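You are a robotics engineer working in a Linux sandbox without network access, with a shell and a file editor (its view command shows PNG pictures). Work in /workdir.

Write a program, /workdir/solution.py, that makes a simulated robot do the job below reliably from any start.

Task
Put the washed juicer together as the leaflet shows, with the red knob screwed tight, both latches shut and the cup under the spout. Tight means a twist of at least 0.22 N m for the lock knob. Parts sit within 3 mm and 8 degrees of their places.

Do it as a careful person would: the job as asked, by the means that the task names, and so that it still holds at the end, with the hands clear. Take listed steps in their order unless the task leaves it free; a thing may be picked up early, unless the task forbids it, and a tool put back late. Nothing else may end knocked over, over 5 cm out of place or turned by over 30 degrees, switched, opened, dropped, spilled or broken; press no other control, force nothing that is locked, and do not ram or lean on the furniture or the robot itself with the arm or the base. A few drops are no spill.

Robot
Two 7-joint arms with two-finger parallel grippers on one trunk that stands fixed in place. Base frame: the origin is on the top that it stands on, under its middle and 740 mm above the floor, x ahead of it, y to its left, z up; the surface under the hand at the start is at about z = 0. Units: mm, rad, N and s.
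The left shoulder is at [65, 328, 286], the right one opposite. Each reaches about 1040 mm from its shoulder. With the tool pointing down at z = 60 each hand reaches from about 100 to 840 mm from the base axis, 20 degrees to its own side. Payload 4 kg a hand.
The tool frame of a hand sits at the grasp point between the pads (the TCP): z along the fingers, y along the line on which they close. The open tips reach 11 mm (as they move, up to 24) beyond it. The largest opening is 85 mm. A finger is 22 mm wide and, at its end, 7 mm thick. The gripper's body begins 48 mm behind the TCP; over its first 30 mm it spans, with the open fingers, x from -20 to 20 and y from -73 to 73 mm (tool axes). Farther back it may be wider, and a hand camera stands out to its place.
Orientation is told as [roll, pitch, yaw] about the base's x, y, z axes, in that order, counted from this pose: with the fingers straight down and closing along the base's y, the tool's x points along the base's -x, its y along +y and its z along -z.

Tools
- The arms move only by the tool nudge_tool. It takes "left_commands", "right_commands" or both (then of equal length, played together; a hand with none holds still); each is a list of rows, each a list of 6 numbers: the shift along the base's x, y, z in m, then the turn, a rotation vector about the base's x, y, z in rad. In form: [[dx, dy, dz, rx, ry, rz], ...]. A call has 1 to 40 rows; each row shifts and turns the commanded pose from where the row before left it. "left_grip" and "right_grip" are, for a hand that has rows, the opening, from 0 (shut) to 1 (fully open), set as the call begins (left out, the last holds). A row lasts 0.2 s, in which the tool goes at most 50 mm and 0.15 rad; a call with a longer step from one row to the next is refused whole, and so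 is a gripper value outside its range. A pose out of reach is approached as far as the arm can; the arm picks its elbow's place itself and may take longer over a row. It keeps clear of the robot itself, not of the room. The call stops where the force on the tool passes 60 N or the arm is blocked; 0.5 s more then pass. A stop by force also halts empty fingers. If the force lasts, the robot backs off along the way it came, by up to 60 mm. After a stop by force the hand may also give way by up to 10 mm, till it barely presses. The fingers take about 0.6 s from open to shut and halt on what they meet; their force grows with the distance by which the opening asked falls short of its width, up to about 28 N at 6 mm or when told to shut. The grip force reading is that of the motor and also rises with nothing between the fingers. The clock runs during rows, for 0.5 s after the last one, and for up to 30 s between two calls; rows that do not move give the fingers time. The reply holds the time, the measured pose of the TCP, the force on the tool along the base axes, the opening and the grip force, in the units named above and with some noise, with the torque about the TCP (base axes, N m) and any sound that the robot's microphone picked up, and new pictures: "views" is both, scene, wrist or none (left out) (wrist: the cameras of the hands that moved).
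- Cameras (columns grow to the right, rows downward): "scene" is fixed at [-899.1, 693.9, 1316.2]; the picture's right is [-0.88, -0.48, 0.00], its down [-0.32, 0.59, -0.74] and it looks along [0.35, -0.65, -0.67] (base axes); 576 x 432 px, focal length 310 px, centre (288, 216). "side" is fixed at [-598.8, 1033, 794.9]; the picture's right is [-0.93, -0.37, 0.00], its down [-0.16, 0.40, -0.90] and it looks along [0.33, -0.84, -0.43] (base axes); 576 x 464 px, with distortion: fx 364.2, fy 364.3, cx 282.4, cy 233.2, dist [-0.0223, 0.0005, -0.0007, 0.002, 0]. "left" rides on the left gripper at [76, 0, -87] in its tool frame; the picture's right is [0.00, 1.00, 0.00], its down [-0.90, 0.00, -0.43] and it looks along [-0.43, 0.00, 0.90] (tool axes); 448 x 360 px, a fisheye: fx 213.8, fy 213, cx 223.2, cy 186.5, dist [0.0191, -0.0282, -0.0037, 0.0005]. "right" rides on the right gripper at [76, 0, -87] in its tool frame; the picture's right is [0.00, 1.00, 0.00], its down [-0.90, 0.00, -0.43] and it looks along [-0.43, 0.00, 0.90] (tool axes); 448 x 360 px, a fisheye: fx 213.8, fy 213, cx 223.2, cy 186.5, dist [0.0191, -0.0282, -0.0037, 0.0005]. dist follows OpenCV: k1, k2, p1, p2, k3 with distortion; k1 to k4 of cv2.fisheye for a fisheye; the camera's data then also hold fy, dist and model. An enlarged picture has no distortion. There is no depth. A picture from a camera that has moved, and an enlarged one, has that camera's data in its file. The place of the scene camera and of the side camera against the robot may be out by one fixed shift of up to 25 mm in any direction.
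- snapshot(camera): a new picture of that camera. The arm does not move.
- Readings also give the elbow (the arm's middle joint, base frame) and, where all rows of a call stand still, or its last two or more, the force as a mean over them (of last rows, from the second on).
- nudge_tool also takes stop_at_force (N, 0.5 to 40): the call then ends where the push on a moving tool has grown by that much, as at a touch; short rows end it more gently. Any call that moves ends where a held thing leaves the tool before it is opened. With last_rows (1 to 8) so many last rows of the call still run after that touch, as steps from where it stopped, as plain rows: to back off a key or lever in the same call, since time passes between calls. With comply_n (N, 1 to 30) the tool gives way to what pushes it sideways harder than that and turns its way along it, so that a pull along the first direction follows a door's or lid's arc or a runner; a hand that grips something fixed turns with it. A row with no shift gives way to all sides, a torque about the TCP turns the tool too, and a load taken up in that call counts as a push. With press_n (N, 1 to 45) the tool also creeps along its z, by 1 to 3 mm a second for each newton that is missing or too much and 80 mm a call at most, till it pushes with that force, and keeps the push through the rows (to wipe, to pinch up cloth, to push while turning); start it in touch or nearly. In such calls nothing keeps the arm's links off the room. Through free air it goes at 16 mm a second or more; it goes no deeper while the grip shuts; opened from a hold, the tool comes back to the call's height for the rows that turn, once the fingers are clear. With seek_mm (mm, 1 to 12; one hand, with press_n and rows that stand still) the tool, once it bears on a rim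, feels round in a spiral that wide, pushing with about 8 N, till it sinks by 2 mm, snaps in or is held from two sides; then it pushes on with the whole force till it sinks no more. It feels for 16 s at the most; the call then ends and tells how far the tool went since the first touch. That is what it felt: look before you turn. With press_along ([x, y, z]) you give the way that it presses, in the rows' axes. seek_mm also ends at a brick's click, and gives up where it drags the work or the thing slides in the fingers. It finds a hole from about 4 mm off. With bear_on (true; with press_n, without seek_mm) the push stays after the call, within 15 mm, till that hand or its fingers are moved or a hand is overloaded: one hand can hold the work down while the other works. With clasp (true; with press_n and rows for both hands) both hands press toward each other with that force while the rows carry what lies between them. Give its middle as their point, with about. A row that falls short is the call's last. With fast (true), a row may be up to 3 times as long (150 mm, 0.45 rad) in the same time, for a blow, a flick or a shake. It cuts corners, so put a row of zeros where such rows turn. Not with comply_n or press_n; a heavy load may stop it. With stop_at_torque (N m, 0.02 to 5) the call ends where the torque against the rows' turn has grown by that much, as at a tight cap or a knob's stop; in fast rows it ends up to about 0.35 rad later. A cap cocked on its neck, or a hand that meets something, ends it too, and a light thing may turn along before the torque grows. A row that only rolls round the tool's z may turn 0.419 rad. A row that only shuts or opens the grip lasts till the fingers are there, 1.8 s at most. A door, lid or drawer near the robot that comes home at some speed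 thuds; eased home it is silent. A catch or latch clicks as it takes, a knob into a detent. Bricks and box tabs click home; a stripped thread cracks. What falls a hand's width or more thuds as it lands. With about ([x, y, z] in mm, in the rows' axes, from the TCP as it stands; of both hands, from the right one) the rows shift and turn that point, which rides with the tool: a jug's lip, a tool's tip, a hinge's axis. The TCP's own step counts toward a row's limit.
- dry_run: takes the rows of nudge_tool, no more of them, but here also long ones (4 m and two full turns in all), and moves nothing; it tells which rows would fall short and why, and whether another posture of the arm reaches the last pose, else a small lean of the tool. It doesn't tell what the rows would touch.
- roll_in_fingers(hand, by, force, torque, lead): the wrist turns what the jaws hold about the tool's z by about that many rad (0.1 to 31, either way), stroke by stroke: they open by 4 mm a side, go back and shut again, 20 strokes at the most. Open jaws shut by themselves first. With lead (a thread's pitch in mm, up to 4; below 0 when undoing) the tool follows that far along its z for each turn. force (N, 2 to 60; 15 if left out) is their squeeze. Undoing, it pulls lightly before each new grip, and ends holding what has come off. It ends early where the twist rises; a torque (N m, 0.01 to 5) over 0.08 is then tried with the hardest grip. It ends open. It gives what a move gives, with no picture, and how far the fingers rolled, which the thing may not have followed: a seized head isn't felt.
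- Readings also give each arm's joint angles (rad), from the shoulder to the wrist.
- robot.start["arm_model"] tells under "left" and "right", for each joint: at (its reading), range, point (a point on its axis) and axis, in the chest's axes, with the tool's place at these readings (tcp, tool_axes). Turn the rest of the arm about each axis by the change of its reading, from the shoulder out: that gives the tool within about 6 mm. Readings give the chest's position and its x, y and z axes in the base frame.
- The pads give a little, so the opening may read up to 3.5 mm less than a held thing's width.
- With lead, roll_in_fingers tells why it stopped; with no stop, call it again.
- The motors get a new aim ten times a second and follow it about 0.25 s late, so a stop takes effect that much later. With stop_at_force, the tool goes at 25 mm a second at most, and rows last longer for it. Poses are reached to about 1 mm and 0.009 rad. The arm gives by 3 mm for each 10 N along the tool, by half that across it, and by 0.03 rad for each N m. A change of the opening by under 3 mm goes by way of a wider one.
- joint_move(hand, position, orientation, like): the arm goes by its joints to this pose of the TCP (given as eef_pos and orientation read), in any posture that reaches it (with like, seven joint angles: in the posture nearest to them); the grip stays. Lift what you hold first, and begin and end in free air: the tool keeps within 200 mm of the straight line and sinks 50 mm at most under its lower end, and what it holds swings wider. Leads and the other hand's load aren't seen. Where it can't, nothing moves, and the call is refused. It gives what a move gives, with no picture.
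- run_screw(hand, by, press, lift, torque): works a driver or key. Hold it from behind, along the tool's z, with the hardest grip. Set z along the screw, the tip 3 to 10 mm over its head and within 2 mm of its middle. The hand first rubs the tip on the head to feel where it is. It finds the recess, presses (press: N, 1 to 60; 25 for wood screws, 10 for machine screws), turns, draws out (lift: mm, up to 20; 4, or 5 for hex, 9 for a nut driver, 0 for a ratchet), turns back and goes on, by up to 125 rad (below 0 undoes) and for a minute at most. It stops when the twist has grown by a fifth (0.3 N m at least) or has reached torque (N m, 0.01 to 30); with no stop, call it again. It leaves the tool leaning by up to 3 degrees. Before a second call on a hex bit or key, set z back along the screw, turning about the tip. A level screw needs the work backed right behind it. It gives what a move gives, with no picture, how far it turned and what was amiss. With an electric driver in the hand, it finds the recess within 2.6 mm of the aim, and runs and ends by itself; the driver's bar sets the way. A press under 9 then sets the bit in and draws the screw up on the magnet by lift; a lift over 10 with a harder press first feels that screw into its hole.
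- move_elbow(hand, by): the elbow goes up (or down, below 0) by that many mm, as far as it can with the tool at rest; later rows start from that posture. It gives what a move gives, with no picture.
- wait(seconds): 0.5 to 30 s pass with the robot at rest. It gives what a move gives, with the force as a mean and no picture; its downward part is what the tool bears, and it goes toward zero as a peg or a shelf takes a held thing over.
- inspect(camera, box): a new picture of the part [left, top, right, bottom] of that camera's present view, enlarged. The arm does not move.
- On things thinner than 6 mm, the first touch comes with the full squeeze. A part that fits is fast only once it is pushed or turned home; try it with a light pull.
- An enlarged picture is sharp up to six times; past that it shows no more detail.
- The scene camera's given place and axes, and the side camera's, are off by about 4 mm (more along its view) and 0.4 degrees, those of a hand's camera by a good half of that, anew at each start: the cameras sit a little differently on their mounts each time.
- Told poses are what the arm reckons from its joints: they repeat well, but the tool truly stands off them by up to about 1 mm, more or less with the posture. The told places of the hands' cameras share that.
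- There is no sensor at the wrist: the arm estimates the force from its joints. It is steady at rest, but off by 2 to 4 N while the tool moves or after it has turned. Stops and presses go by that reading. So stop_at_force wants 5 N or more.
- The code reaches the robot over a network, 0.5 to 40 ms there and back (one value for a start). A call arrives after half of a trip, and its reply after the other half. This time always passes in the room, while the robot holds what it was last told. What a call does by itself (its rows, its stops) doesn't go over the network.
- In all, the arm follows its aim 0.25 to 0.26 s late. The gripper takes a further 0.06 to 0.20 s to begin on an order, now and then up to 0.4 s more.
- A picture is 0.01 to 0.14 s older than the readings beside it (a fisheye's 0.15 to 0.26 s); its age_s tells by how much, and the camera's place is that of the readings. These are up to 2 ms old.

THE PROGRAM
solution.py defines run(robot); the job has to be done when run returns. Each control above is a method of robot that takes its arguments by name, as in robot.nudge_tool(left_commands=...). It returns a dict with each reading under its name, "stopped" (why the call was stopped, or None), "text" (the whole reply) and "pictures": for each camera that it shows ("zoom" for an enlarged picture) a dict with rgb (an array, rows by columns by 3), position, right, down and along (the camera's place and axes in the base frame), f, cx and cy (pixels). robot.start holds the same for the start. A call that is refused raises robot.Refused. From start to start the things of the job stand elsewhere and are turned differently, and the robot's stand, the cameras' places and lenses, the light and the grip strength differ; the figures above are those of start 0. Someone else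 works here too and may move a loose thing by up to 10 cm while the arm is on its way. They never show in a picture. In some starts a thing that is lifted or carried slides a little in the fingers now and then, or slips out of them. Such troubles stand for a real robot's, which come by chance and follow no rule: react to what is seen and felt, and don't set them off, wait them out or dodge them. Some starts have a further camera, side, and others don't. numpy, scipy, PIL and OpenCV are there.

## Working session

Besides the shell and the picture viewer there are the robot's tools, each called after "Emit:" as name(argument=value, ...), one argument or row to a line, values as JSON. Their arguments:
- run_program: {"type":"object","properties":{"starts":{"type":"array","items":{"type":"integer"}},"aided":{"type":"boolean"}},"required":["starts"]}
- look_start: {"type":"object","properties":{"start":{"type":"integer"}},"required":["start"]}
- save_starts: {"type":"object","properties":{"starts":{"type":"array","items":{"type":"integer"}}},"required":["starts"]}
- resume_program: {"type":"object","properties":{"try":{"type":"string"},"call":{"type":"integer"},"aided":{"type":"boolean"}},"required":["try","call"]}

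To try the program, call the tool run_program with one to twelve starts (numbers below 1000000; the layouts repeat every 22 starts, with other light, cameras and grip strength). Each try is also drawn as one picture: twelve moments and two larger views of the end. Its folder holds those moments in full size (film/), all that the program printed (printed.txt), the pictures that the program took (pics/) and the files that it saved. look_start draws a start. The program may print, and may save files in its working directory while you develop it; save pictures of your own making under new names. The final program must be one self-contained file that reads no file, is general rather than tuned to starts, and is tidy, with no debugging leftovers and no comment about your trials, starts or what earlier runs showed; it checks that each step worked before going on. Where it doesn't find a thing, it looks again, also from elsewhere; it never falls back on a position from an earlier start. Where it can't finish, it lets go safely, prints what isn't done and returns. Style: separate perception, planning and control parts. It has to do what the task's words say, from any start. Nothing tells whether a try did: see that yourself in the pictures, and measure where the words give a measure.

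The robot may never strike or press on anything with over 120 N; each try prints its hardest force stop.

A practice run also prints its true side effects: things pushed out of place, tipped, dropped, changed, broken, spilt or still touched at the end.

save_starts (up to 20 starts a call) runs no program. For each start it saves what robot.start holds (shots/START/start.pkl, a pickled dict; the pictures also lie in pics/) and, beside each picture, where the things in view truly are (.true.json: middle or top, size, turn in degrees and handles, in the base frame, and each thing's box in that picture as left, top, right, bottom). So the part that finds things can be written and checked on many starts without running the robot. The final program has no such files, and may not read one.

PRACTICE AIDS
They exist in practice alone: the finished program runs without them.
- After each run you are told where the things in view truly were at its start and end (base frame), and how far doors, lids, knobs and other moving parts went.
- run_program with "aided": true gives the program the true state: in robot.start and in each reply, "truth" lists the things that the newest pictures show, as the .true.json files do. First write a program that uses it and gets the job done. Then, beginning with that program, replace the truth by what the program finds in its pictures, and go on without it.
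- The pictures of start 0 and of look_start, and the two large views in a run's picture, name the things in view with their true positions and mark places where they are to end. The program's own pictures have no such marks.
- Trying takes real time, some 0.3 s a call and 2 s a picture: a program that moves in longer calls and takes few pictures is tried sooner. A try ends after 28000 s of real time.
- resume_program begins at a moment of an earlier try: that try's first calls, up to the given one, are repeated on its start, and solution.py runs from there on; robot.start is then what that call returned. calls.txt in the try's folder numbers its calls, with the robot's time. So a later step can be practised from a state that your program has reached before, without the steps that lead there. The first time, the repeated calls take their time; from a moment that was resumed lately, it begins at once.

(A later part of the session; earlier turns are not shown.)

```bash
cd /workdir && cat src/a_geometry.py src/b_shapes.py
```

```text
import collections
import functools
import itertools
import math

import cv2
import numpy as np
from scipy import ndimage
from scipy.spatial import cKDTree
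from scipy.spatial.transform import Rotation

# ======================================================================================
# Geometry: rigid poses as 4 x 4 matrices, in mm and rad
# ======================================================================================

HANDS = ("left", "right")
TOOL_DOWN = np.diag([-1.0, 1.0, -1.0])
UP = np.array([0.0, 0.0, 1.0])


def unit(v):
    v = np.asarray(v, float)
    return v / np.maximum(np.linalg.norm(v, axis=-1, keepdims=True), 1e-12)


def wrap(angle, period=2 * math.pi):
    return (angle + period / 2) % period - period / 2


def rot(vector):
    return Rotation.from_rotvec(vector).as_matrix()


def rotvec(matrix):
    return Rotation.from_matrix(matrix).as_rotvec()


def axis_turns(axis, angles):
    """Rotations about a coordinate axis, one for each angle."""
    cross = np.cross(np.eye(3), np.eye(3)[axis])
    angles = angles[..., None, None]
    return np.eye(3) + np.sin(angles) * cross + (1 - np.cos(angles)) * (cross @ cross)


def frame(position=(0, 0, 0), rotation=None):
    pose = np.eye(4)
    pose[:3, 3] = position
    if rotation is not None:
        pose[:3, :3] = rotation
    return pose


def shift(x=0.0, y=0.0, z=0.0):
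    return frame((x, y, z))


def turn(x=0.0, y=0.0, z=0.0):
    return frame(rotation=rot((x, y, z)))


def upright(x, y, z=0.0, yaw=0.0):
    return frame((x, y, z), rot((0, 0, yaw)))


def inverse(pose):
    return frame(-pose[:3, :3].T @ pose[:3, 3], pose[:3, :3].T)


def apply(pose, points):
    return np.asarray(points, float) @ pose[:3, :3].T + pose[:3, 3]


def yaw_of(pose):
    return math.atan2(pose[1, 0] - pose[0, 1], pose[0, 0] + pose[1, 1])


def tilt_of(pose):
    return math.acos(np.clip(pose[2, 2], -1, 1))


def gap(a, b):
    """Distance and angle between two poses."""
    return np.linalg.norm(a[:3, 3] - b[:3, 3]), np.linalg.norm(rotvec(a[:3, :3] @ b[:3, :3].T))


def between(a, b, share):
    spin = rotvec(b[:3, :3] @ a[:3, :3].T)
    return frame(a[:3, 3] + share * (b[:3, 3] - a[:3, 3]), rot(share * spin) @ a[:3, :3])


def tool_frame(position, along, closing):
    """Tool pose whose fingers point `along` and close on the line `closing`."""
    z = unit(along)
    y = unit(np.asarray(closing, float) - z * (z @ closing))
    return frame(position, np.column_stack([np.cross(y, z), y, z]))


def polar(radius, angle, z=0.0):
    angle = np.asarray(angle, float)
    return np.stack(np.broadcast_arrays(radius * np.cos(angle), radius * np.sin(angle), z), -1)
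from a_geometry import *

# ======================================================================================
# Shapes: triangle meshes with the edges that a camera can see
# ======================================================================================

SIDES = 48


def stadium(radius, length=0.0):
    """Outline of a circle about the origin, drawn out towards -y by `length`."""
    if not length:
        return polar(radius, np.arange(SIDES) * 2 * math.pi / SIDES)[:, :2]
    half = polar(radius, np.linspace(0, math.pi, SIDES // 2 + 1))[:, :2]
    return np.vstack([half, -half - (0, length)])


def hexagon(flats, corners=6):
    """Hexagon with a flat facing +x, `flats` across, with `corners` points on its outline."""
    angle = np.arange(corners) * 2 * math.pi / corners + (math.pi / 6 if corners == 6 else 0)
    return polar(flats / 2 / np.cos(wrap(angle, math.pi / 3)), angle)[:, :2]


def rounded(half_x, half_y, radius):
    arc = np.linspace(0, math.pi / 2, 5)
    signs = ((1, 1), (-1, 1), (-1, -1), (1, -1))
    return np.vstack([polar(radius, arc + k * math.pi / 2)[:, :2] + (sx * (half_x - radius), sy * (half_y - radius))
                      for k, (sx, sy) in enumerate(signs)])


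def ring(outline, z):
    return np.column_stack([outline, np.full(len(outline), float(z))])


def cap(points):
    """Triangles that fill a flat outline which runs anticlockwise about z."""
    left, out = list(range(len(points))), []
    while len(left) > 3:
        for k in range(len(left)):
            ear = [left[k - 1], left[k], left[(k + 1) % len(left)]]
            corners = points[ear, :2]
            sides = np.roll(corners, -1, 0) - corners
            rest = points[[i for i in left if i not in ear], None, :2] - corners
            inside = (sides[:, 0] * rest[..., 1] - sides[:, 1] * rest[..., 0] > -1e-9).all(1)
            if sides[0, 0] * sides[1, 1] - sides[0, 1] * sides[1, 0] > 1e-9 and not inside.any():
                break
        out.append(ear)
        del left[k]
    return points[np.array(out + [left])]


class Shape:
    """Triangles, and the outward edges between them, each with the normals of its two faces."""

    def __init__(self, triangles, opaque, edges, normals, sharp):
        self.triangles, self.opaque = triangles, opaque
        self.edges, self.normals, self.sharp = edges, normals, sharp
        self._skins = {}

    @classmethod
    def loft(cls, rings, hollow=False, clear=False, smooth=False):
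        """Skin over rings that go up the outside; a hollow shape goes on down the inside."""
        rings = np.array(list(rings) + ([rings[0]] if hollow else []), float)
        a, d = rings[:-1], rings[1:]
        b, c = np.roll(a, -1, 1), np.roll(d, -1, 1)
        faces = [np.stack([a, b, c], 2).reshape(-1, 3, 3), np.stack([a, c, d], 2).reshape(-1, 3, 3)]
        if not hollow:
            faces += [cap(rings[0])[:, ::-1], cap(rings[-1])]
        faces = np.concatenate(faces)
        normal = unit(np.cross(faces[:, 1] - faces[:, 0], faces[:, 2] - faces[:, 0]))
        seen, edges, normals = {}, [], []
        for index, face in enumerate(faces):
            for k in range(3):
                p, q = face[k], face[(k + 1) % 3]
                other = seen.get((q.tobytes(), p.tobytes()))
                if other is None:
                    seen[p.tobytes(), q.tobytes()] = index
                elif np.cross(normal[index], normal[other]) @ unit(q - p) > 0.02:
                    edges.append((p, q))
                    normals.append((normal[index], normal[other]))
        normals = np.array(normals)
        sharp = ((normals[:, 0] * normals[:, 1]).sum(1) < 0.88) & (not smooth)
        return cls(faces, np.full(len(faces), not clear), np.array(edges), normals, np.where(sharp, 1 + clear, 0))

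    @classmethod
    def lathe(cls, profile, length=0.0, **kind):
        return cls.loft([ring(stadium(r, length), z) for r, z in profile], **kind)

    @classmethod
    def prism(cls, outline, low, high, **kind):
        return cls.loft([ring(outline, low), ring(outline, high)], **kind)

    @classmethod
    def box(cls, x, y, z, **kind):
        return cls.prism([(x[0], y[0]), (x[1], y[0]), (x[1], y[1]), (x[0], y[1])], *z, **kind)

    @classmethod
    def pebble(cls, centre, size, radius):
        """Box with all its edges rounded."""
        half, rings = np.array(size) / 2, []
        for angle in np.r_[np.linspace(-1.4, 0, 4), np.linspace(1e-9, 1.4, 4)]:
            inset = radius * (1 - math.cos(angle))
            z = (half[2] - radius) * (1 if angle > 0 else -1) + radius * math.sin(angle)
            rings.append(ring(rounded(half[0] - inset, half[1] - inset, radius - inset), z) + centre)
        return cls.loft(rings, smooth=True)

    def __add__(self, other):
        names = ("triangles", "opaque", "edges", "normals", "sharp")
        return Shape(*(np.concatenate([getattr(self, n), getattr(other, n)]) for n in names))

    def moved(self, pose):
        return Shape(apply(pose, self.triangles), self.opaque, apply(pose, self.edges),
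                     self.normals @ pose[:3, :3].T, self.sharp)

    def showing(self, test):
        """The same solid with only those edges to look for whose middles (x, y, z) pass the test."""
        keep = test(*self.edges.mean(1).T)
        return Shape(self.triangles, self.opaque, self.edges[keep], self.normals[keep], self.sharp[keep])

    def plain(self):
        return self.showing(lambda x, y, z: np.zeros(len(x), bool))

    def solid(self, pose):
        """The triangles that hide what lies behind them."""
        return apply(pose, self.triangles[self.opaque])

    def outline(self, eye):
        """Indices of the edges that stand out when seen from `eye`: creases and silhouettes."""
        facing = np.einsum("efk,ek->ef", self.normals, eye - self.edges.mean(1)) > 0
        shown = (facing[:, 0] != facing[:, 1]) | ((self.sharp == 1) & facing.any(1)) | (self.sharp == 2)
        return np.flatnonzero(shown)

    def skin(self, spacing=3.0):
        """Points all over the surface, for clearance checks."""
        if spacing not in self._skins:
            clouds = []
            for face in self.triangles:
                lengths = np.linalg.norm(np.roll(face, -1, 0) - np.roll(face, -2, 0), axis=1)
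                apex, left, right = np.roll(face, -lengths.argmin(), 0)
                base = np.linspace(left, right, int(lengths.min() / spacing * 1.5) + 2)
                clouds.append(np.linspace(base, apex, int(lengths.max() / spacing * 1.5) + 2).reshape(-1, 3))
            cloud = np.concatenate(clouds)
            cells = np.round(cloud / spacing).astype(np.int64) @ (1 << 40, 1 << 20, 1)
            self._skins[spacing] = cloud[np.unique(cells, return_index=True)[1]]
        return self._skins[spacing]
```

```bash
cd /workdir && cat src/c_models.py
```

```text
from b_shapes import *

# ======================================================================================
# Models: the gripper, the fixed surroundings and the parts of the juicer
# ======================================================================================

FULL_OPENING = 85.0
PAD_HALF_WIDTH = 11.0


def finger_reach(opening):
    """How far the fingertips stand beyond the TCP."""
    return math.sqrt(57.15 ** 2 - (opening / 2 - 5.5) ** 2) - 32.6


@functools.lru_cache(maxsize=None)
def hand_boxes(opening):
    """The half of the hand on the tool's +y side, as poses and half sizes of boxes."""
    half, tip = opening / 2, finger_reach(opening)
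    elbow = (55 + 7 * min(opening / 40, 1), -67 - 24 * opening / FULL_OPENING)

    def block(x, y, z):
        return shift(*np.mean([x, y, z], 1)), np.ptp([x, y, z], axis=1) / 2

    def link(a, b, half_width, half_thickness):
        along = np.subtract(b, a)
        pose = shift(0, *np.add(a, b) / 2) @ turn(x=-math.atan2(*along))
        return pose, (half_width, half_thickness, np.linalg.norm(along) / 2 + half_thickness / 2)

    boxes = [block((-11, 11), (half, half + 7), (tip - 38, tip)),
             block((-7.5, 7.5), (half + 7, half + 13), (tip - 42, tip - 6.5)),
             link((half + 6, tip - 43), (half + 27, tip - 50), 14, 6),
             link((13, -81), (half + 7.6, tip - 46), 19, 6.5),
             link((half + 25.5, tip - 50), elbow, 13.5, 7),
             link((30, -100), elbow, 13, 9),
             block((-17, 17), (0, 30), (-70, -49)),
             block((-30, 30), (0, 42), (-100, -70)),
             block((-40, 40), (0, 42), (-135, -100)),
             block((-55, -30), (0, 16), (-126, -85)),
             block((35, 102), (0, 17), (-135, -83)),
             block((30, 86), (0, 47), (-180, -131)),
             block((-46, 46), (0, 46), (-355, -131))]
    return np.array([pose for pose, _ in boxes]), np.array([size for _, size in boxes], float)


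@functools.lru_cache(maxsize=None)
def finger_triangles(opening):
    """What the hand hides from its own camera, in the tool's frame."""
    poses, sizes = hand_boxes(opening)
    cube = Shape.box((-1, 1), (-1, 1), (-1, 1)).triangles
    half = np.concatenate([apply(pose, cube * (size + 0.8)) for pose, size in zip(poses[:8], sizes[:8])])
    return np.concatenate([half, half[:, ::-1] * (1, -1, 1)])


MAST = (Shape.lathe([(51, 0), (51, 62)]) + Shape.box((-110, 72), (-28, 28), (60, 107))
        + Shape.lathe([(19, 100), (19, 800)]))
ARM_FOOT = Shape.lathe([(48, 0), (48, 200), (62, 250), (62, 345)]) + Shape.box((-72, 0), (-38, 38), (0, 95))
TABLE_FRONT = -110.0

LEAFLET = Shape.prism([(-96.5, 0), (96.5, 0), (96.5, 265)], -210, 210).moved(
    frame(rotation=[[0, 0, 1], [1, 0, 0], [0, 1, 0]])).showing(lambda x, y, z: np.abs(z - (y + 96.5) * 265 / 193) < 1)

Grasp = collections.namedtuple("Grasp", "tool width spare cost")
LEANS = np.radians([0, 10, -10, 20, -20, 30, -30, 42, -42])
ALL_ROUND = np.radians(np.arange(0, 360, 15))


def pinches(centre, closing, width, bite, floor, spare=26.0, cost=0.0, leans=LEANS, along=-UP):
    """Grasps that close on `centre`, with the tips up to `bite` beyond it and never below `floor`.

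    The part's own shape lets the fingers open by `spare` more than its `width`.
    """
    out = []
    for side, lean in itertools.product((1, -1), leans):
        lean *= side
        aside = np.clip(lean * 17, -6, 6) if centre[2] - floor < bite + 4 else 0.0
        depth = min(bite, (centre[2] - floor - (PAD_HALF_WIDTH - abs(aside)) * abs(math.sin(lean))) / math.cos(lean))
        tool = tool_frame(centre, along, side * np.asarray(closing, float)) @ turn(y=lean)
        tool = tool @ shift(aside, 0, depth - finger_reach(width))
        out.append(Grasp(tool, width, min(spare, FULL_OPENING - width), cost + (lean / 0.45) ** 2))
    return out


def across(height, width, bite, floor, angles=ALL_ROUND[:12], **more):
    """Grasps across the axis of a part that stands on it."""
    return [g for a in angles for g in pinches((0, 0, height), polar(1, a), width, bite, floor, **more)]


class Part:
    """A loose part. Its origin is at the middle of its foot; `seat` is its place in the frame of its `mate`.

    `period` is the turn after which it fits again (0 for a round part). It comes to its seat from
    `hover` mm above, and begins to fit closely `mouth` mm before it is home.
    """

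    def __init__(self, name, shape, grasps=(), mate=None, seat=(0, 0, 0), period=2 * math.pi, hover=0.0, mouth=0.0):
        self.name, self.shape, self.grasps, self.mate = name, shape, list(grasps), mate
        self.seat, self.period, self.hover, self.mouth = shift(*seat), period, hover, mouth
        corners = shape.triangles.reshape(-1, 3)
        self.middle = (corners.min(0) + corners.max(0)) / 2
        self.radius = np.linalg.norm(corners - self.middle, axis=1).max()
        self.height = corners[:, 2].max()

    def turns(self):
        """The turns about its axis that leave it looking the same."""
        return np.arange(0, 2 * math.pi - 0.01, self.period) if self.period else ALL_ROUND


def motor_shape():
    def wall(radius):
        corner = polar(radius, np.linspace(-math.acos(42 / radius), 0, 9))[:, :2] - (0, 80)
        return np.vstack([corner, stadium(radius, 80)[:SIDES // 2 + 1], corner[::-1] * (-1, 1)])

    deck = Shape.prism(np.vstack([wall(69.5), [(-42, -80), (42, -80)]]), 9, 95).showing(
        lambda x, y, z: (np.abs(x) < 42.1) & (y < -79))
    shaft = Shape.loft([ring(hexagon(12), 112), ring(hexagon(12), 128.4), ring(hexagon(9.6), 130)])
    return (deck + Shape.prism(np.vstack([wall(72), wall(69.5)[::-1]]), 5, 100).showing(lambda x, y, z: z > 6)
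            + Shape.lathe([(72, 5), (72, 9)], 80).showing(lambda x, y, z: (z < 6) | ((np.abs(x) < 42) & (y < 0)))
            + Shape.lathe([(20, 94), (20, 112.7), (18, 114.7)]) + shaft + Shape.lathe([(3.9, 125), (3.9, 143), (2.9, 144)])
            + Shape.lathe([(36, 0), (36, 11), (33, 11), (33, 8)]).moved(shift(COASTER))
            + Shape.box((-88, 88), (-87, -49), (43, 57)).plain() + Shape.box((-14, 14), (60, 79), (28, 52)).plain())


def bowl_shape():
    wall = Shape.lathe([(68, 0), (68, 8), (72, 8), (72, 45), (69.8, 45), (69.8, 6.3), (65, 6.3), (65, 0)], 80, hollow=True)
    well = Shape.lathe([(58.7, 0), (58.7, 20.5), (56, 20.5), (56, 3), (20.9, 3), (20.9, 0)], hollow=True)
    spout = Shape.lathe([(11, 71), (11, 84.5), (8, 84.5), (8, 107), (7, 108)]).moved(shift(z=20) @ turn(y=math.pi / 2))
    return (wall.showing(lambda x, y, z: (z > 7) | (np.hypot(x, y - np.clip(y, -80, 0)) > 66))
            + well.showing(lambda x, y, z: (z > 2) | (np.hypot(x, y) < 30))
            + Shape.box((-30, 30), (-131.8, -85), (2.9, 3)).showing(lambda x, y, z: z > 2.95)
            + spout.showing(lambda x, y, z: x > 72) + Shape.lathe([(66, 0.5), (66, 1.5)], 80).plain())


def cover_shape():
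    dome = [(54.5 + 17.5 * math.cos(a), 15 + 24.5 * math.sin(a)) for a in np.linspace(0, 1.5, 7)]
    chute = Shape.lathe([(29.1, 32), (29.1, 64), (26.5, 64), (26.5, 80), (23.4, 80), (23.4, 32)], hollow=True, clear=True)
    lug = Shape.box((69.3, 80), (-80, -56), (6, 15.5))
    return (Shape.lathe([(67, 0), (67, 5.9), (71.9, 6)] + dome, 80, clear=True, smooth=True)
            + chute.showing(lambda x, y, z: (z > 33) | (np.hypot(x, y) < 25)) + lug + lug.moved(shift(-149.3)))


def cup_shape():
    rim = [(28.35 + 1.17 * math.cos(a), 79.5 + 1.17 * math.sin(a)) for a in np.linspace(-1.57, 4.19, 12)]
    floor = Shape.lathe([(23, 2.9), (23, 3)], clear=True).showing(lambda x, y, z: z > 2.95)
    return Shape.lathe([(23.1, 0), (28.5, 79)], clear=True, smooth=True) + floor + Shape.lathe(rim, hollow=True, smooth=True)


def drawer_shape():
    outer, inner = rounded(39.8, 32, 3.7), rounded(37.3, 29.5, 1.3)
    return (Shape.loft([ring(outer, 0), ring(outer, 78), ring(inner, 78), ring(inner, 3)], clear=True)
            + Shape.pebble((0, -44.5, 47.5), (24, 27, 16), 2.5))


def coupling_shape():
    flange, outer, top, hole = stadium(19.6), *(hexagon(flats, SIDES) for flats in (24.2, 21.6, 13))
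    return Shape.loft([ring(flange, 0), ring(flange, 4), ring(outer, 4), ring(outer, 14.5), ring(top, 16),
                       ring(hole, 16), ring(hole, 0)], hollow=True)


def basket_shape():
    profile = [(31.5, 0), (31.5, 2), (51.4, 34), (54.4, 34), (54.4, 38), (50.4, 38), (50.4, 34), (30, 3), (18.1, 3), (18.1, 12)]
    hole = hexagon(25.5, SIDES)
    return Shape.loft([ring(stadium(r), z) for r, z in profile] + [ring(hole, 12), ring(hole, 0)], hollow=True)


COASTER = 107.0
HEX = math.pi / 3
MOTOR = Part("motor unit", motor_shape())
DRAWER = Part("pulp drawer", drawer_shape(),
              pinches((0, -49, 47.5), (1, 0, 0), 24, 8, 20, leans=np.radians([20, 30, 42, 55]))
              + pinches((0, -30.7, 68), (0, 1, 0), 2.5, 10, 57.5, cost=0.2)
              + across(70, 64, 12, 58, angles=[math.pi / 2], cost=0.2)
              + [g for side in (1, -1) for g in pinches((38.5 * side, 0, 68), (1, 0, 0), 2.5, 12, 50, cost=0.4)],
              MOTOR, (0, -112.6, 9.7), hover=100)
CUP = Part("cup", cup_shape(), across(72, 58, 12, 50), MOTOR, (COASTER, 0, 8), period=0, hover=110, mouth=6)
BOWL = Part("bowl", bowl_shape(),
            pinches((0, -57.3, 13), (0, 1, 0), 3, 9, 5) + pinches((-70.9, -40, 33), (1, 0, 0), 2.5, 14, 12, 13, cost=1.5),
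            MOTOR, (0, 0, 95), hover=65, mouth=21)
TIP = Part("spout tip", Shape.pebble((0, 0, 12.6), (33, 25, 25.2), 4.3)
           + Shape.prism([(-5, -4.75), (7.9, 0), (-5, 4.75)], 24, 25.21).showing(lambda x, y, z: z > 25),
           pinches((0, 0, 12.6), (0, 1, 0), 25, 9, 3) + pinches((0, 0, 12.6), (1, 0, 0), 33, 9, 3, cost=0.2),
           BOWL, (101, 0, 7.5), hover=60, mouth=24)
COLLAR = Part("seal collar", Shape.lathe([(28, 0), (28, 9), (25.1, 15), (20.7, 15), (20.7, 1.5), (22.2, 0)], hollow=True),
              across(6, 56, 5, 1.8), MOTOR, (0, 0, 98), period=0, hover=62, mouth=18)
COUPLING = Part("coupling", coupling_shape(), across(10, 24.2, 5, 5.5, angles=np.arange(3) * HEX),
                MOTOR, (0, 0, 114.3), period=HEX, hover=45, mouth=16)
BASKET = Part("basket", basket_shape(), across(8, 36.2, 4, 4.5, spare=6, leans=LEANS[:5])
              + [g for a in ALL_ROUND for g in pinches(polar(50.5, a, 32), polar(1, a, -0.66), 4, 11, 10, cost=2,
                                                       along=-polar(0.66, a, 1), leans=LEANS[:5])],
              COUPLING, (0, 0, 4), period=HEX, hover=42, mouth=13)
KNOB = Part("lock knob", Shape.lathe([(14, 0), (14, 21), (13, 22), (5.5, 22), (5.5, 21.5)]),
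            across(13, 28, 9, 3), MOTOR, (0, 0, 130), period=0, hover=42, mouth=14)
COVER = Part("cover", cover_shape(), across(54, 58.2, 9, 43), BOWL, (0, 0, 39), hover=42, mouth=8)
DISH = Part("feed dish", Shape.lathe([(30.6, 0), (30.6, 11), (52, 14.4), (55.1, 30), (52.5, 30), (49.8, 18),
                                      (27.3, 15.4), (27.3, 0)], hollow=True),
            [g for a in ALL_ROUND for g in pinches(polar(52.7, a, 25), polar(1, a, -0.2), 2.6, 6, 19.5,
                                                   along=-polar(0.2, a, 1), leans=LEANS[:7])],
            COVER, (0, 0, 64), period=0, hover=34, mouth=17)
PUSHER = Part("pusher", Shape.lathe([(20.2, 0), (22.2, 2), (22.2, 55), (28.8, 55), (28.8, 58.5), (27.5, 60), (14, 60),
                                     (14, 83), (11, 86)]),
              across(73, 28, 10, 62), COVER, (0, 0, 28), period=0, hover=85, mouth=56)
PARTS = (DRAWER, CUP, BOWL, TIP, COLLAR, COUPLING, BASKET, KNOB, COVER, DISH, PUSHER)

LATCH = (Shape.box((-0.3, 3.3), (-12.6, 12.6), (0, 104)) + Shape.pebble((-2.6, 0, 105.7), (13.2, 26, 9), 1.5)
         + Shape.pebble((7, 0, 107), (8, 26, 6.2), 1.5))
LATCH_HEAD = (10.8, 0, 109)
LATCH_OPEN = math.radians(30)


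def latch_pose(side, angle):
    """The latch on the motor unit's +x (side 1) or -x side (side -1), standing off by `angle`."""
    return shift(0, -68, 50) @ turn(z=0 if side > 0 else math.pi) @ shift(83) @ turn(y=angle)
```

```bash
cd /workdir && cat src/d_vision.py src/e_search.py
```

```text
from c_models import *

# ======================================================================================
# Perception, part 1: pictures, and fitting a shape's edges to them
# ======================================================================================


def camera_pose(picture):
    axes = np.column_stack([picture["right"], picture["down"], picture["along"]])
    u, _, vt = np.linalg.svd(axes)
    return frame(picture["position"], u @ vt)


class View:
    """An enlarged picture, which has no distortion, with the place of its camera."""

    def __init__(self, picture, mount=None, blockers=None):
        self.rgb = np.asarray(picture["rgb"])
        self.f, self.centre = float(picture["f"]), np.array([picture["cx"], picture["cy"]], float)
        self.told = camera_pose(picture)
        self.mount = np.eye(4) if mount is None else mount
        self.blockers = np.zeros((0, 3, 3)) if blockers is None else blockers
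        self.tone = cv2.GaussianBlur(np.sqrt(self.rgb.astype(np.float32) + 8), (0, 0), 0.7)
        self.size = np.array(self.rgb.shape[1::-1])
        self._fields = {}

    @property
    def pose(self):
        return self.told @ self.mount

    @property
    def eye(self):
        return self.pose[:3, 3]

    def local(self, points):
        return apply(inverse(self.pose), points)

    def pixels(self, local):
        return self.f * local[..., :2] / np.maximum(local[..., 2:], 1e-3) + self.centre

    def project(self, points):
        return self.pixels(self.local(points))

    def inside(self, pixels, margin=3):
        return ((pixels > margin) & (pixels < self.size - 1 - margin)).all(-1)

    def scale(self, point):
        """Millimetres to a pixel at that point."""
        return max(self.local(point)[2], 20.0) / self.f

    def hidden(self, points, triangles, slack=0.8):
        """Which points lie behind any of the triangles or behind the hand."""
        faces = self.local(np.concatenate([triangles, self.blockers]))
        faces = faces[(faces[..., 2] > 1).all(1)]
        local = self.local(points)
        out = np.zeros(len(points), bool)
        if not len(faces) or not len(points):
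            return out
        corner, spot = self.pixels(faces), self.pixels(local)
        side = np.roll(corner, -1, 1) - corner
        area = side[:, 0, 0] * side[:, 1, 1] - side[:, 0, 1] * side[:, 1, 0]
        low, high = corner.min(1), corner.max(1)
        keep = (area < -1e-6) & (low < spot.max(0)).all(1) & (high > spot.min(0)).all(1)
        corner, side, area, low, high, faces = (a[keep] for a in (corner, side, area, low, high, faces))
        x, y = spot[:, :1], spot[:, 1:]
        p, t = np.nonzero((x >= low[:, 0]) & (x <= high[:, 0]) & (y >= low[:, 1]) & (y <= high[:, 1]))
        offset = spot[p, None] - corner[t]
        share = (side[t, :, 0] * offset[..., 1] - side[t, :, 1] * offset[..., 0]) / area[t, None]
        depth = 1 / np.maximum((share / faces[t][:, [2, 0, 1], 2]).sum(1), 1e-9)
        out[p[(share >= 0).all(1) & (depth < local[p, 2] - slack)]] = True
        return out

    def open_to_view(self, triangles):
        """1 for each pixel that neither the triangles nor the robot cover, else 0."""
        faces = self.local(np.concatenate([triangles, self.blockers]))
        corners = self.pixels(faces[(faces[..., 2] > 5).all(1)])
        corners = corners[(corners.max(1) > 0).all(1) & (corners.min(1) < self.size).all(1)]
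        mask = np.ones(self.size[::-1], np.uint8)
        for corner in np.round(corners).astype(np.int32):
            cv2.fillConvexPoly(mask, corner, 0)
        return cv2.erode(mask, np.ones((5, 5), np.uint8))

    def field(self, blur):
        """Edge direction as a doubled angle, with a length of 1 on a clear edge and 0 on a plain face."""
        if blur not in self._fields:
            self._fields[blur] = edge_field(self.tone, blur)
        return self._fields[blur]


def edge_field(tone, blur, faint=0.07):
    gx, gy = (cv2.Sobel(tone, cv2.CV_32F, *order, scale=1 / 8) for order in ((1, 0), (0, 1)))
    xx, yy, xy = (gx * gx).mean(2), (gy * gy).mean(2), (gx * gy).mean(2)
    field = np.dstack([xx - yy, 2 * xy]) / (xx + yy + faint ** 2)[..., None]
    return cv2.GaussianBlur(field, (0, 0), blur) * math.sqrt(1 + blur * blur / 2.5) if blur else field


def lookup(image, pixels):
    """The image at fractional pixels, zero outside it."""
    flat = np.ascontiguousarray(pixels.reshape(-1, 2), np.float32)
    flat = np.concatenate([flat, np.zeros((-len(flat) % 1024 or 1024, 2), np.float32)]).reshape(-1, 1024, 2)
    values = cv2.remap(image, flat, None, cv2.INTER_LINEAR)
    return values.reshape(-1, *image.shape[2:])[:pixels.size // 2].reshape(pixels.shape[:-1] + image.shape[2:])


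class Trace:
    """Points on those edges of a shape that one view should show, in the shape's own frame."""

    def __init__(self, view, shape, pose, others=None, step=4.0, most=700):
        self.view = view
        index = shape.outline(apply(inverse(pose), view.eye))
        local = view.local(apply(pose, shape.edges[index]))
        ahead = (local[..., 2] > 5).all(1)
        index, ends = index[ahead], view.pixels(local[ahead])
        length = np.linalg.norm(ends[:, 1] - ends[:, 0], axis=1)
        total = np.r_[0, np.cumsum(length)]
        at = np.arange(0.5, total[-1], step)
        which = np.searchsorted(total, at) - 1
        edge, share = index[which], (at - total[which]) / length[which]
        along = shape.edges[edge, 1] - shape.edges[edge, 0]
        points = shape.edges[edge, 0] + share[:, None] * along
        keep = np.flatnonzero(view.inside(view.project(apply(pose, points))))
        keep = keep[::len(keep) // (2 * most) + 1]
        self.framed = len(keep)
        solid = shape.solid(pose)
        keep = keep[~view.hidden(apply(pose, points[keep]), solid if others is None else np.concatenate([solid, others]))]
        self.edge, self.share = edge[keep], share[keep]
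        self.points, self.along = points[keep], unit(along[keep])

    def __len__(self):
        return len(self.points)

    def drawn(self, poses):
        """Camera coordinates, pixels and edge normals of the points, for one pose or many."""
        relative = inverse(self.view.pose) @ poses
        turned = np.swapaxes(relative[..., :3, :3], -1, -2)
        local, along = self.points @ turned + relative[..., None, :3, 3], self.along @ turned
        tangent = unit(along[..., :2] * local[..., 2:] - local[..., :2] * along[..., 2:])
        return local, self.view.pixels(local), tangent[..., ::-1] * (1, -1)

    def response(self, poses, blur=0):
        """How well the picture bears out each point: 1 on an edge that runs its way."""
        _, pixels, normal = self.drawn(poses)
        field = lookup(self.view.field(blur), pixels)
        x, y = normal[..., 0], normal[..., 1]
        return field[..., 0] * (x * x - y * y) + field[..., 1] * 2 * x * y

    def measure(self, pose, reach):
        """For each point: how far off the picture's edge lies along its normal, and how plain it is."""
        local, pixels, normal = self.drawn(pose)
        count = int(math.ceil(reach)) + 2
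        steps = np.arange(-count, count + 1)
        sideways = np.array([-1.5, 0, 1.5])[:, None, None] * (normal[:, ::-1] * (1, -1))[:, None, None]
        line = pixels[:, None, None] + steps[:, None] * normal[:, None, None] + sideways
        profile = lookup(self.view.tone, np.clip(line, 0, self.view.size - 1)).mean(1)
        slope = np.sqrt(((profile[:, 2:] - profile[:, :-2]) ** 2).mean(2)) / 2
        before, here, after = slope[:, :-2], slope[:, 1:-1], slope[:, 2:]
        where = steps[2:-2] + 0.5 * (before - after) / np.minimum(before - 2 * here + after, -1e-6)
        plain = here ** 2 / (here ** 2 + 0.06 ** 2)
        merit = ((here >= before) & (here > after)) * plain * here ** 0.3 * np.exp(-1.2 * np.minimum((where / reach) ** 2, 9))
        best = (np.arange(len(self)), merit.argmax(1))
        found = merit[best] > 1e-3
        return local, normal, np.where(found, where[best], 0), plain[best] * found

    def support(self, pose, within=1.3):
        """For each point, 0 to 1: whether an edge of its direction lies right there."""
        _, _, offset, plain = self.measure(pose, 2.0)
        return (np.abs(offset) < within) * np.clip(self.response(pose) * 2, 0, 1) * (plain > 0.15)


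def twist(vector):
    return frame(vector[:3], rot(vector[3:]))


def fit(views, shape, pose, loose, others=None, reaches=(5, 3, 2, 1.5), about=None, mount_loose=None, step=4.0):
    """Moves `pose` till the shape's edges lie on those of the views.

    `loose` tells how far the pose may be out, as three shifts and three turns in the frame `about`.
    With `mount_loose` the camera's seat on the hand, which the views share, is corrected as well.
    """
    about = pose if about is None else about
    held = inverse(about) @ pose
    spread = np.maximum(np.r_[loose, np.zeros(6) if mount_loose is None else mount_loose], 1e-6)
    state, mount = np.zeros(12), views[0].mount.copy()
    for reach in reaches:
        traces = [t for t in (Trace(v, shape, pose, others, step) for v in views) if len(t)]
        if not traces:
            break
        for _ in range(2):
            rows, offsets, weights = [], [], []
            base = about @ twist(state[:6])
            for trace in traces:
                local, normal, offset, plain = trace.measure(pose, reach)
                depth = local[:, 2:]
                pull = trace.view.f / depth * np.hstack([normal, -(normal * local[:, :2] / depth).sum(1, keepdims=True)])
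                own = pull @ (inverse(trace.view.pose) @ base)[:3, :3]
                rows.append(np.hstack([own, np.cross(apply(held, trace.points), own), -pull, -np.cross(local, pull)]))
                offsets.append(offset)
                weights.append(plain)
            rows, offsets, weights = np.vstack(rows) * spread, np.concatenate(offsets), np.concatenate(weights)
            change = np.zeros(12)
            for width in (reach, reach * 0.6, reach * 0.4):
                weight = weights / (1 + ((offsets - rows @ change) / width) ** 2) ** 2 * 0.5
                change = np.linalg.solve((rows.T * weight) @ rows + np.eye(12), (rows.T * weight) @ offsets - state / spread)
            state += change * spread
            pose = about @ twist(state[:6]) @ held
            if mount_loose is not None:
                views[0].mount[:] = mount @ twist(state[6:])
    return pose


def agreement(views, shape, pose, others=None):
    """The share of the shape's visible edges that the views bear out, and how many points tell so."""
    traces = [t for t in (Trace(v, shape, pose, others) for v in views) if len(t)]
    votes = np.concatenate([t.support(pose) for t in traces] + [np.zeros(0)])
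    return (float(votes.mean()) if len(votes) else 0.0), len(votes)
from d_vision import *

# ======================================================================================
# Perception, part 2: finding a shape near where it is expected
# ======================================================================================


def grid(counts):
    return np.stack(np.meshgrid(*(np.arange(-n, n + 1) for n in counts), indexing="ij"), -1).astype(float)


def likely_poses(views, shape, pose, span, swing, others, about, keep=3):
    """The poses that suit the views best, within `span` mm and `swing` rad in the x-y plane of `about`."""
    traces = [t for t in (Trace(v, shape, pose, others, 5.0, 90) for v in views) if len(t)]
    if not traces:
        return []
    held = inverse(about) @ pose
    lever = max(np.linalg.norm(apply(held, t.points)[:, :2], axis=1).mean() for t in traces)
    pixel = min(t.view.scale(apply(pose, t.points.mean(0))) for t in traces)

    def poses(moves):
        out = np.tile(np.eye(4), (len(moves), 1, 1))
        out[:, :3, :3], out[:, :2, 3] = axis_turns(2, moves[:, 2] / lever), moves[:, :2]
        return about @ out @ held

    def merit(moves, step):
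        chunks = np.array_split(moves, len(moves) // 400 + 1)
        return np.concatenate([sum(t.response(poses(chunk), round(0.45 * step / pixel, 1)).sum(-1) for t in traces)
                               for chunk in chunks])

    step = max(span / 7, swing * lever / 10, 3 * pixel)
    moves = grid([math.ceil(span / step)] * 2 + [math.ceil(swing * lever / step)]) * step
    merits = merit(moves.reshape(-1, 3), step).reshape(moves.shape[:-1])
    peaks = merits == ndimage.maximum_filter(merits, 3)
    best = moves[peaks][np.argsort(-merits[peaks])[:keep]]
    while step > 3 * pixel:
        step /= 2
        around = grid((2, 2, 2 if swing else 0)).reshape(-1, 3) * step
        best = [move + around[merit(move + around, step).argmax()] for move in best]
    return list(poses(np.array(best)))


Finding = collections.namedtuple("Finding", "pose score points")


def locate(views, shape, pose, span, swing, loose, others=None, about=None):
    """The best fit of the shape around `pose`; see `likely_poses` and `fit`."""
    about = pose if about is None else about
    best = Finding(pose, 0.0, 0)
    for start in likely_poses(views, shape, pose, span, swing, others, about):
        if best.score < 0.7 and (not best.points or gap(start, best.pose)[0] > 1.0):
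            found = fit(views, shape, start, loose, others, about=start @ inverse(pose) @ about)
            best = max(best, Finding(found, *agreement(views, shape, found, others)), key=lambda finding: finding.score)
    return best


# ======================================================================================
# Perception, part 3: finding things anywhere on the table
# ======================================================================================

CELL = 2.5
LEVEL = 8.0


def level_edges(view, known):
    """The view's edges as they would run on a level plane, times their weight, and that weight."""
    field = view.field(0)
    angle = np.arctan2(field[..., 1], field[..., 0]) / 2
    u, v = ((np.indices(view.size[::-1])[::-1] - view.centre[:, None, None]) / view.f).astype(np.float32)
    axes = view.pose[:3, :3].astype(np.float32)
    across = np.dstack([np.cos(angle), np.sin(angle), -u * np.cos(angle) - v * np.sin(angle)]) @ axes[:2].T
    doubled = 2 * np.arctan2(across[..., 1], across[..., 0])
    steepness = -(axes[2, 0] * u + axes[2, 1] * v + axes[2, 2]) / np.sqrt(1 + u * u + v * v)
    weight = np.clip(steepness - 0.3, 0, 1) ** 2 * view.open_to_view(known)
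    blur = CELL * view.f / view.eye[2]
    strength = np.hypot(field[..., 0], field[..., 1]) * weight * math.sqrt(1 + blur * blur / 2.5)
    return cv2.GaussianBlur(np.dstack([strength * np.cos(doubled), strength * np.sin(doubled), weight]), (0, 0), blur)


@functools.lru_cache(maxsize=None)
def top_edges(shape):
    """Points on the edges that show from above, and the way that each runs."""
    corners = shape.triangles.reshape(-1, 3)
    reach = np.abs(corners[:, :2]).max() * 1.4
    above = View(dict(rgb=np.zeros((200, 200, 3), np.uint8), f=100 * 1500 / reach, cx=100, cy=100,
                      position=(0, 0, 1500), right=(1, 0, 0), down=(0, -1, 0), along=(0, 0, -1)))
    trace = Trace(above, shape, np.eye(4), step=0.5, most=5000)
    keep = np.flatnonzero(np.abs(trace.along[:, 2]) < 0.85)
    keep = keep[np.linspace(0, len(keep) - 1, 110).astype(int)]
    return trace.points[keep], np.arctan2(trace.along[keep, 1], trace.along[keep, 0])


class Overview:
    """The edges of many views, laid on level planes over a patch of the table, with known things left out."""

    def __init__(self, views, low, high, known):
        self.low = np.array(low, float)
        self.count = np.ceil((np.array(high) - low) / CELL).astype(int)
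        self.layers = [(view, level_edges(view, known)) for view in views]
        self._levels = {}

    def level(self, number):
        """Edge field and weight of evidence on one level, indexed by x and y."""
        if number not in self._levels:
            plane = np.array([[0, CELL, self.low[0]], [CELL, 0, self.low[1]], [0, 0, number * LEVEL], [0, 0, 1]])
            total = np.zeros((*self.count, 3), np.float32)
            for view, layer in self.layers:
                lens = np.array([[view.f, 0, view.centre[0]], [0, view.f, view.centre[1]], [0, 0, 1]])
                total += cv2.warpPerspective(layer, lens @ inverse(view.pose)[:3] @ plane, tuple(self.count[::-1]),
                                             flags=cv2.INTER_LINEAR | cv2.WARP_INVERSE_MAP)
            self._levels[number] = (total[..., 0] / (total[..., 2] + 0.05), total[..., 1] / (total[..., 2] + 0.05))
        return self._levels[number]

    def candidates(self, shape, period, most, yaws=None):
        """The upright poses at which the shape's edges are borne out best."""
        points, headings = top_edges(shape)
        lever = np.linalg.norm(points[:, :2], axis=1).mean()
        stride = 2 if lever > 55 else 1
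        if yaws is None:
            yaws = np.linspace(0, period, math.ceil(period * lever / (1.6 * CELL * stride)) or 1, endpoint=False)
        pad = int(np.linalg.norm(points[:, :2], axis=1).max() / CELL / stride) + 2
        numbers = np.round(points[:, 2] / LEVEL).astype(int)
        numbers = np.where(numbers > 18, numbers // 4 * 4 + 1, numbers)
        fields = {n: [np.pad(cv2.blur(plane, (stride * 2 - 1,) * 2)[::stride, ::stride], pad) for plane in self.level(n)]
                  for n in set(numbers)}
        rows, columns = -(-self.count // stride)
        best, best_yaw = np.full((rows, columns), -np.inf, np.float32), np.zeros((rows, columns), np.float32)
        for yaw in yaws:
            total = np.zeros_like(best)
            cells = np.round(apply(turn(z=yaw), points)[:, :2] / CELL / stride).astype(int) + pad
            for (i, j), number, heading in zip(cells, numbers, 2 * (headings + yaw)):
                for plane, share in zip(fields[number], (-math.cos(heading), -math.sin(heading))):
                    cv2.scaleAdd(plane[i:i + rows, j:j + columns], share, total, total)
            best_yaw[total > best] = yaw
            best = np.maximum(best, total)
        peaks = np.argwhere(best == ndimage.maximum_filter(best, int(lever / CELL / stride) + 3))
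        peaks = peaks[np.argsort(-best[tuple(peaks.T)])[:most]]
        return [(upright(*(self.low + peak * CELL * stride), 0, best_yaw[tuple(peak)]), best[tuple(peak)] / len(points)) for peak in peaks]
```

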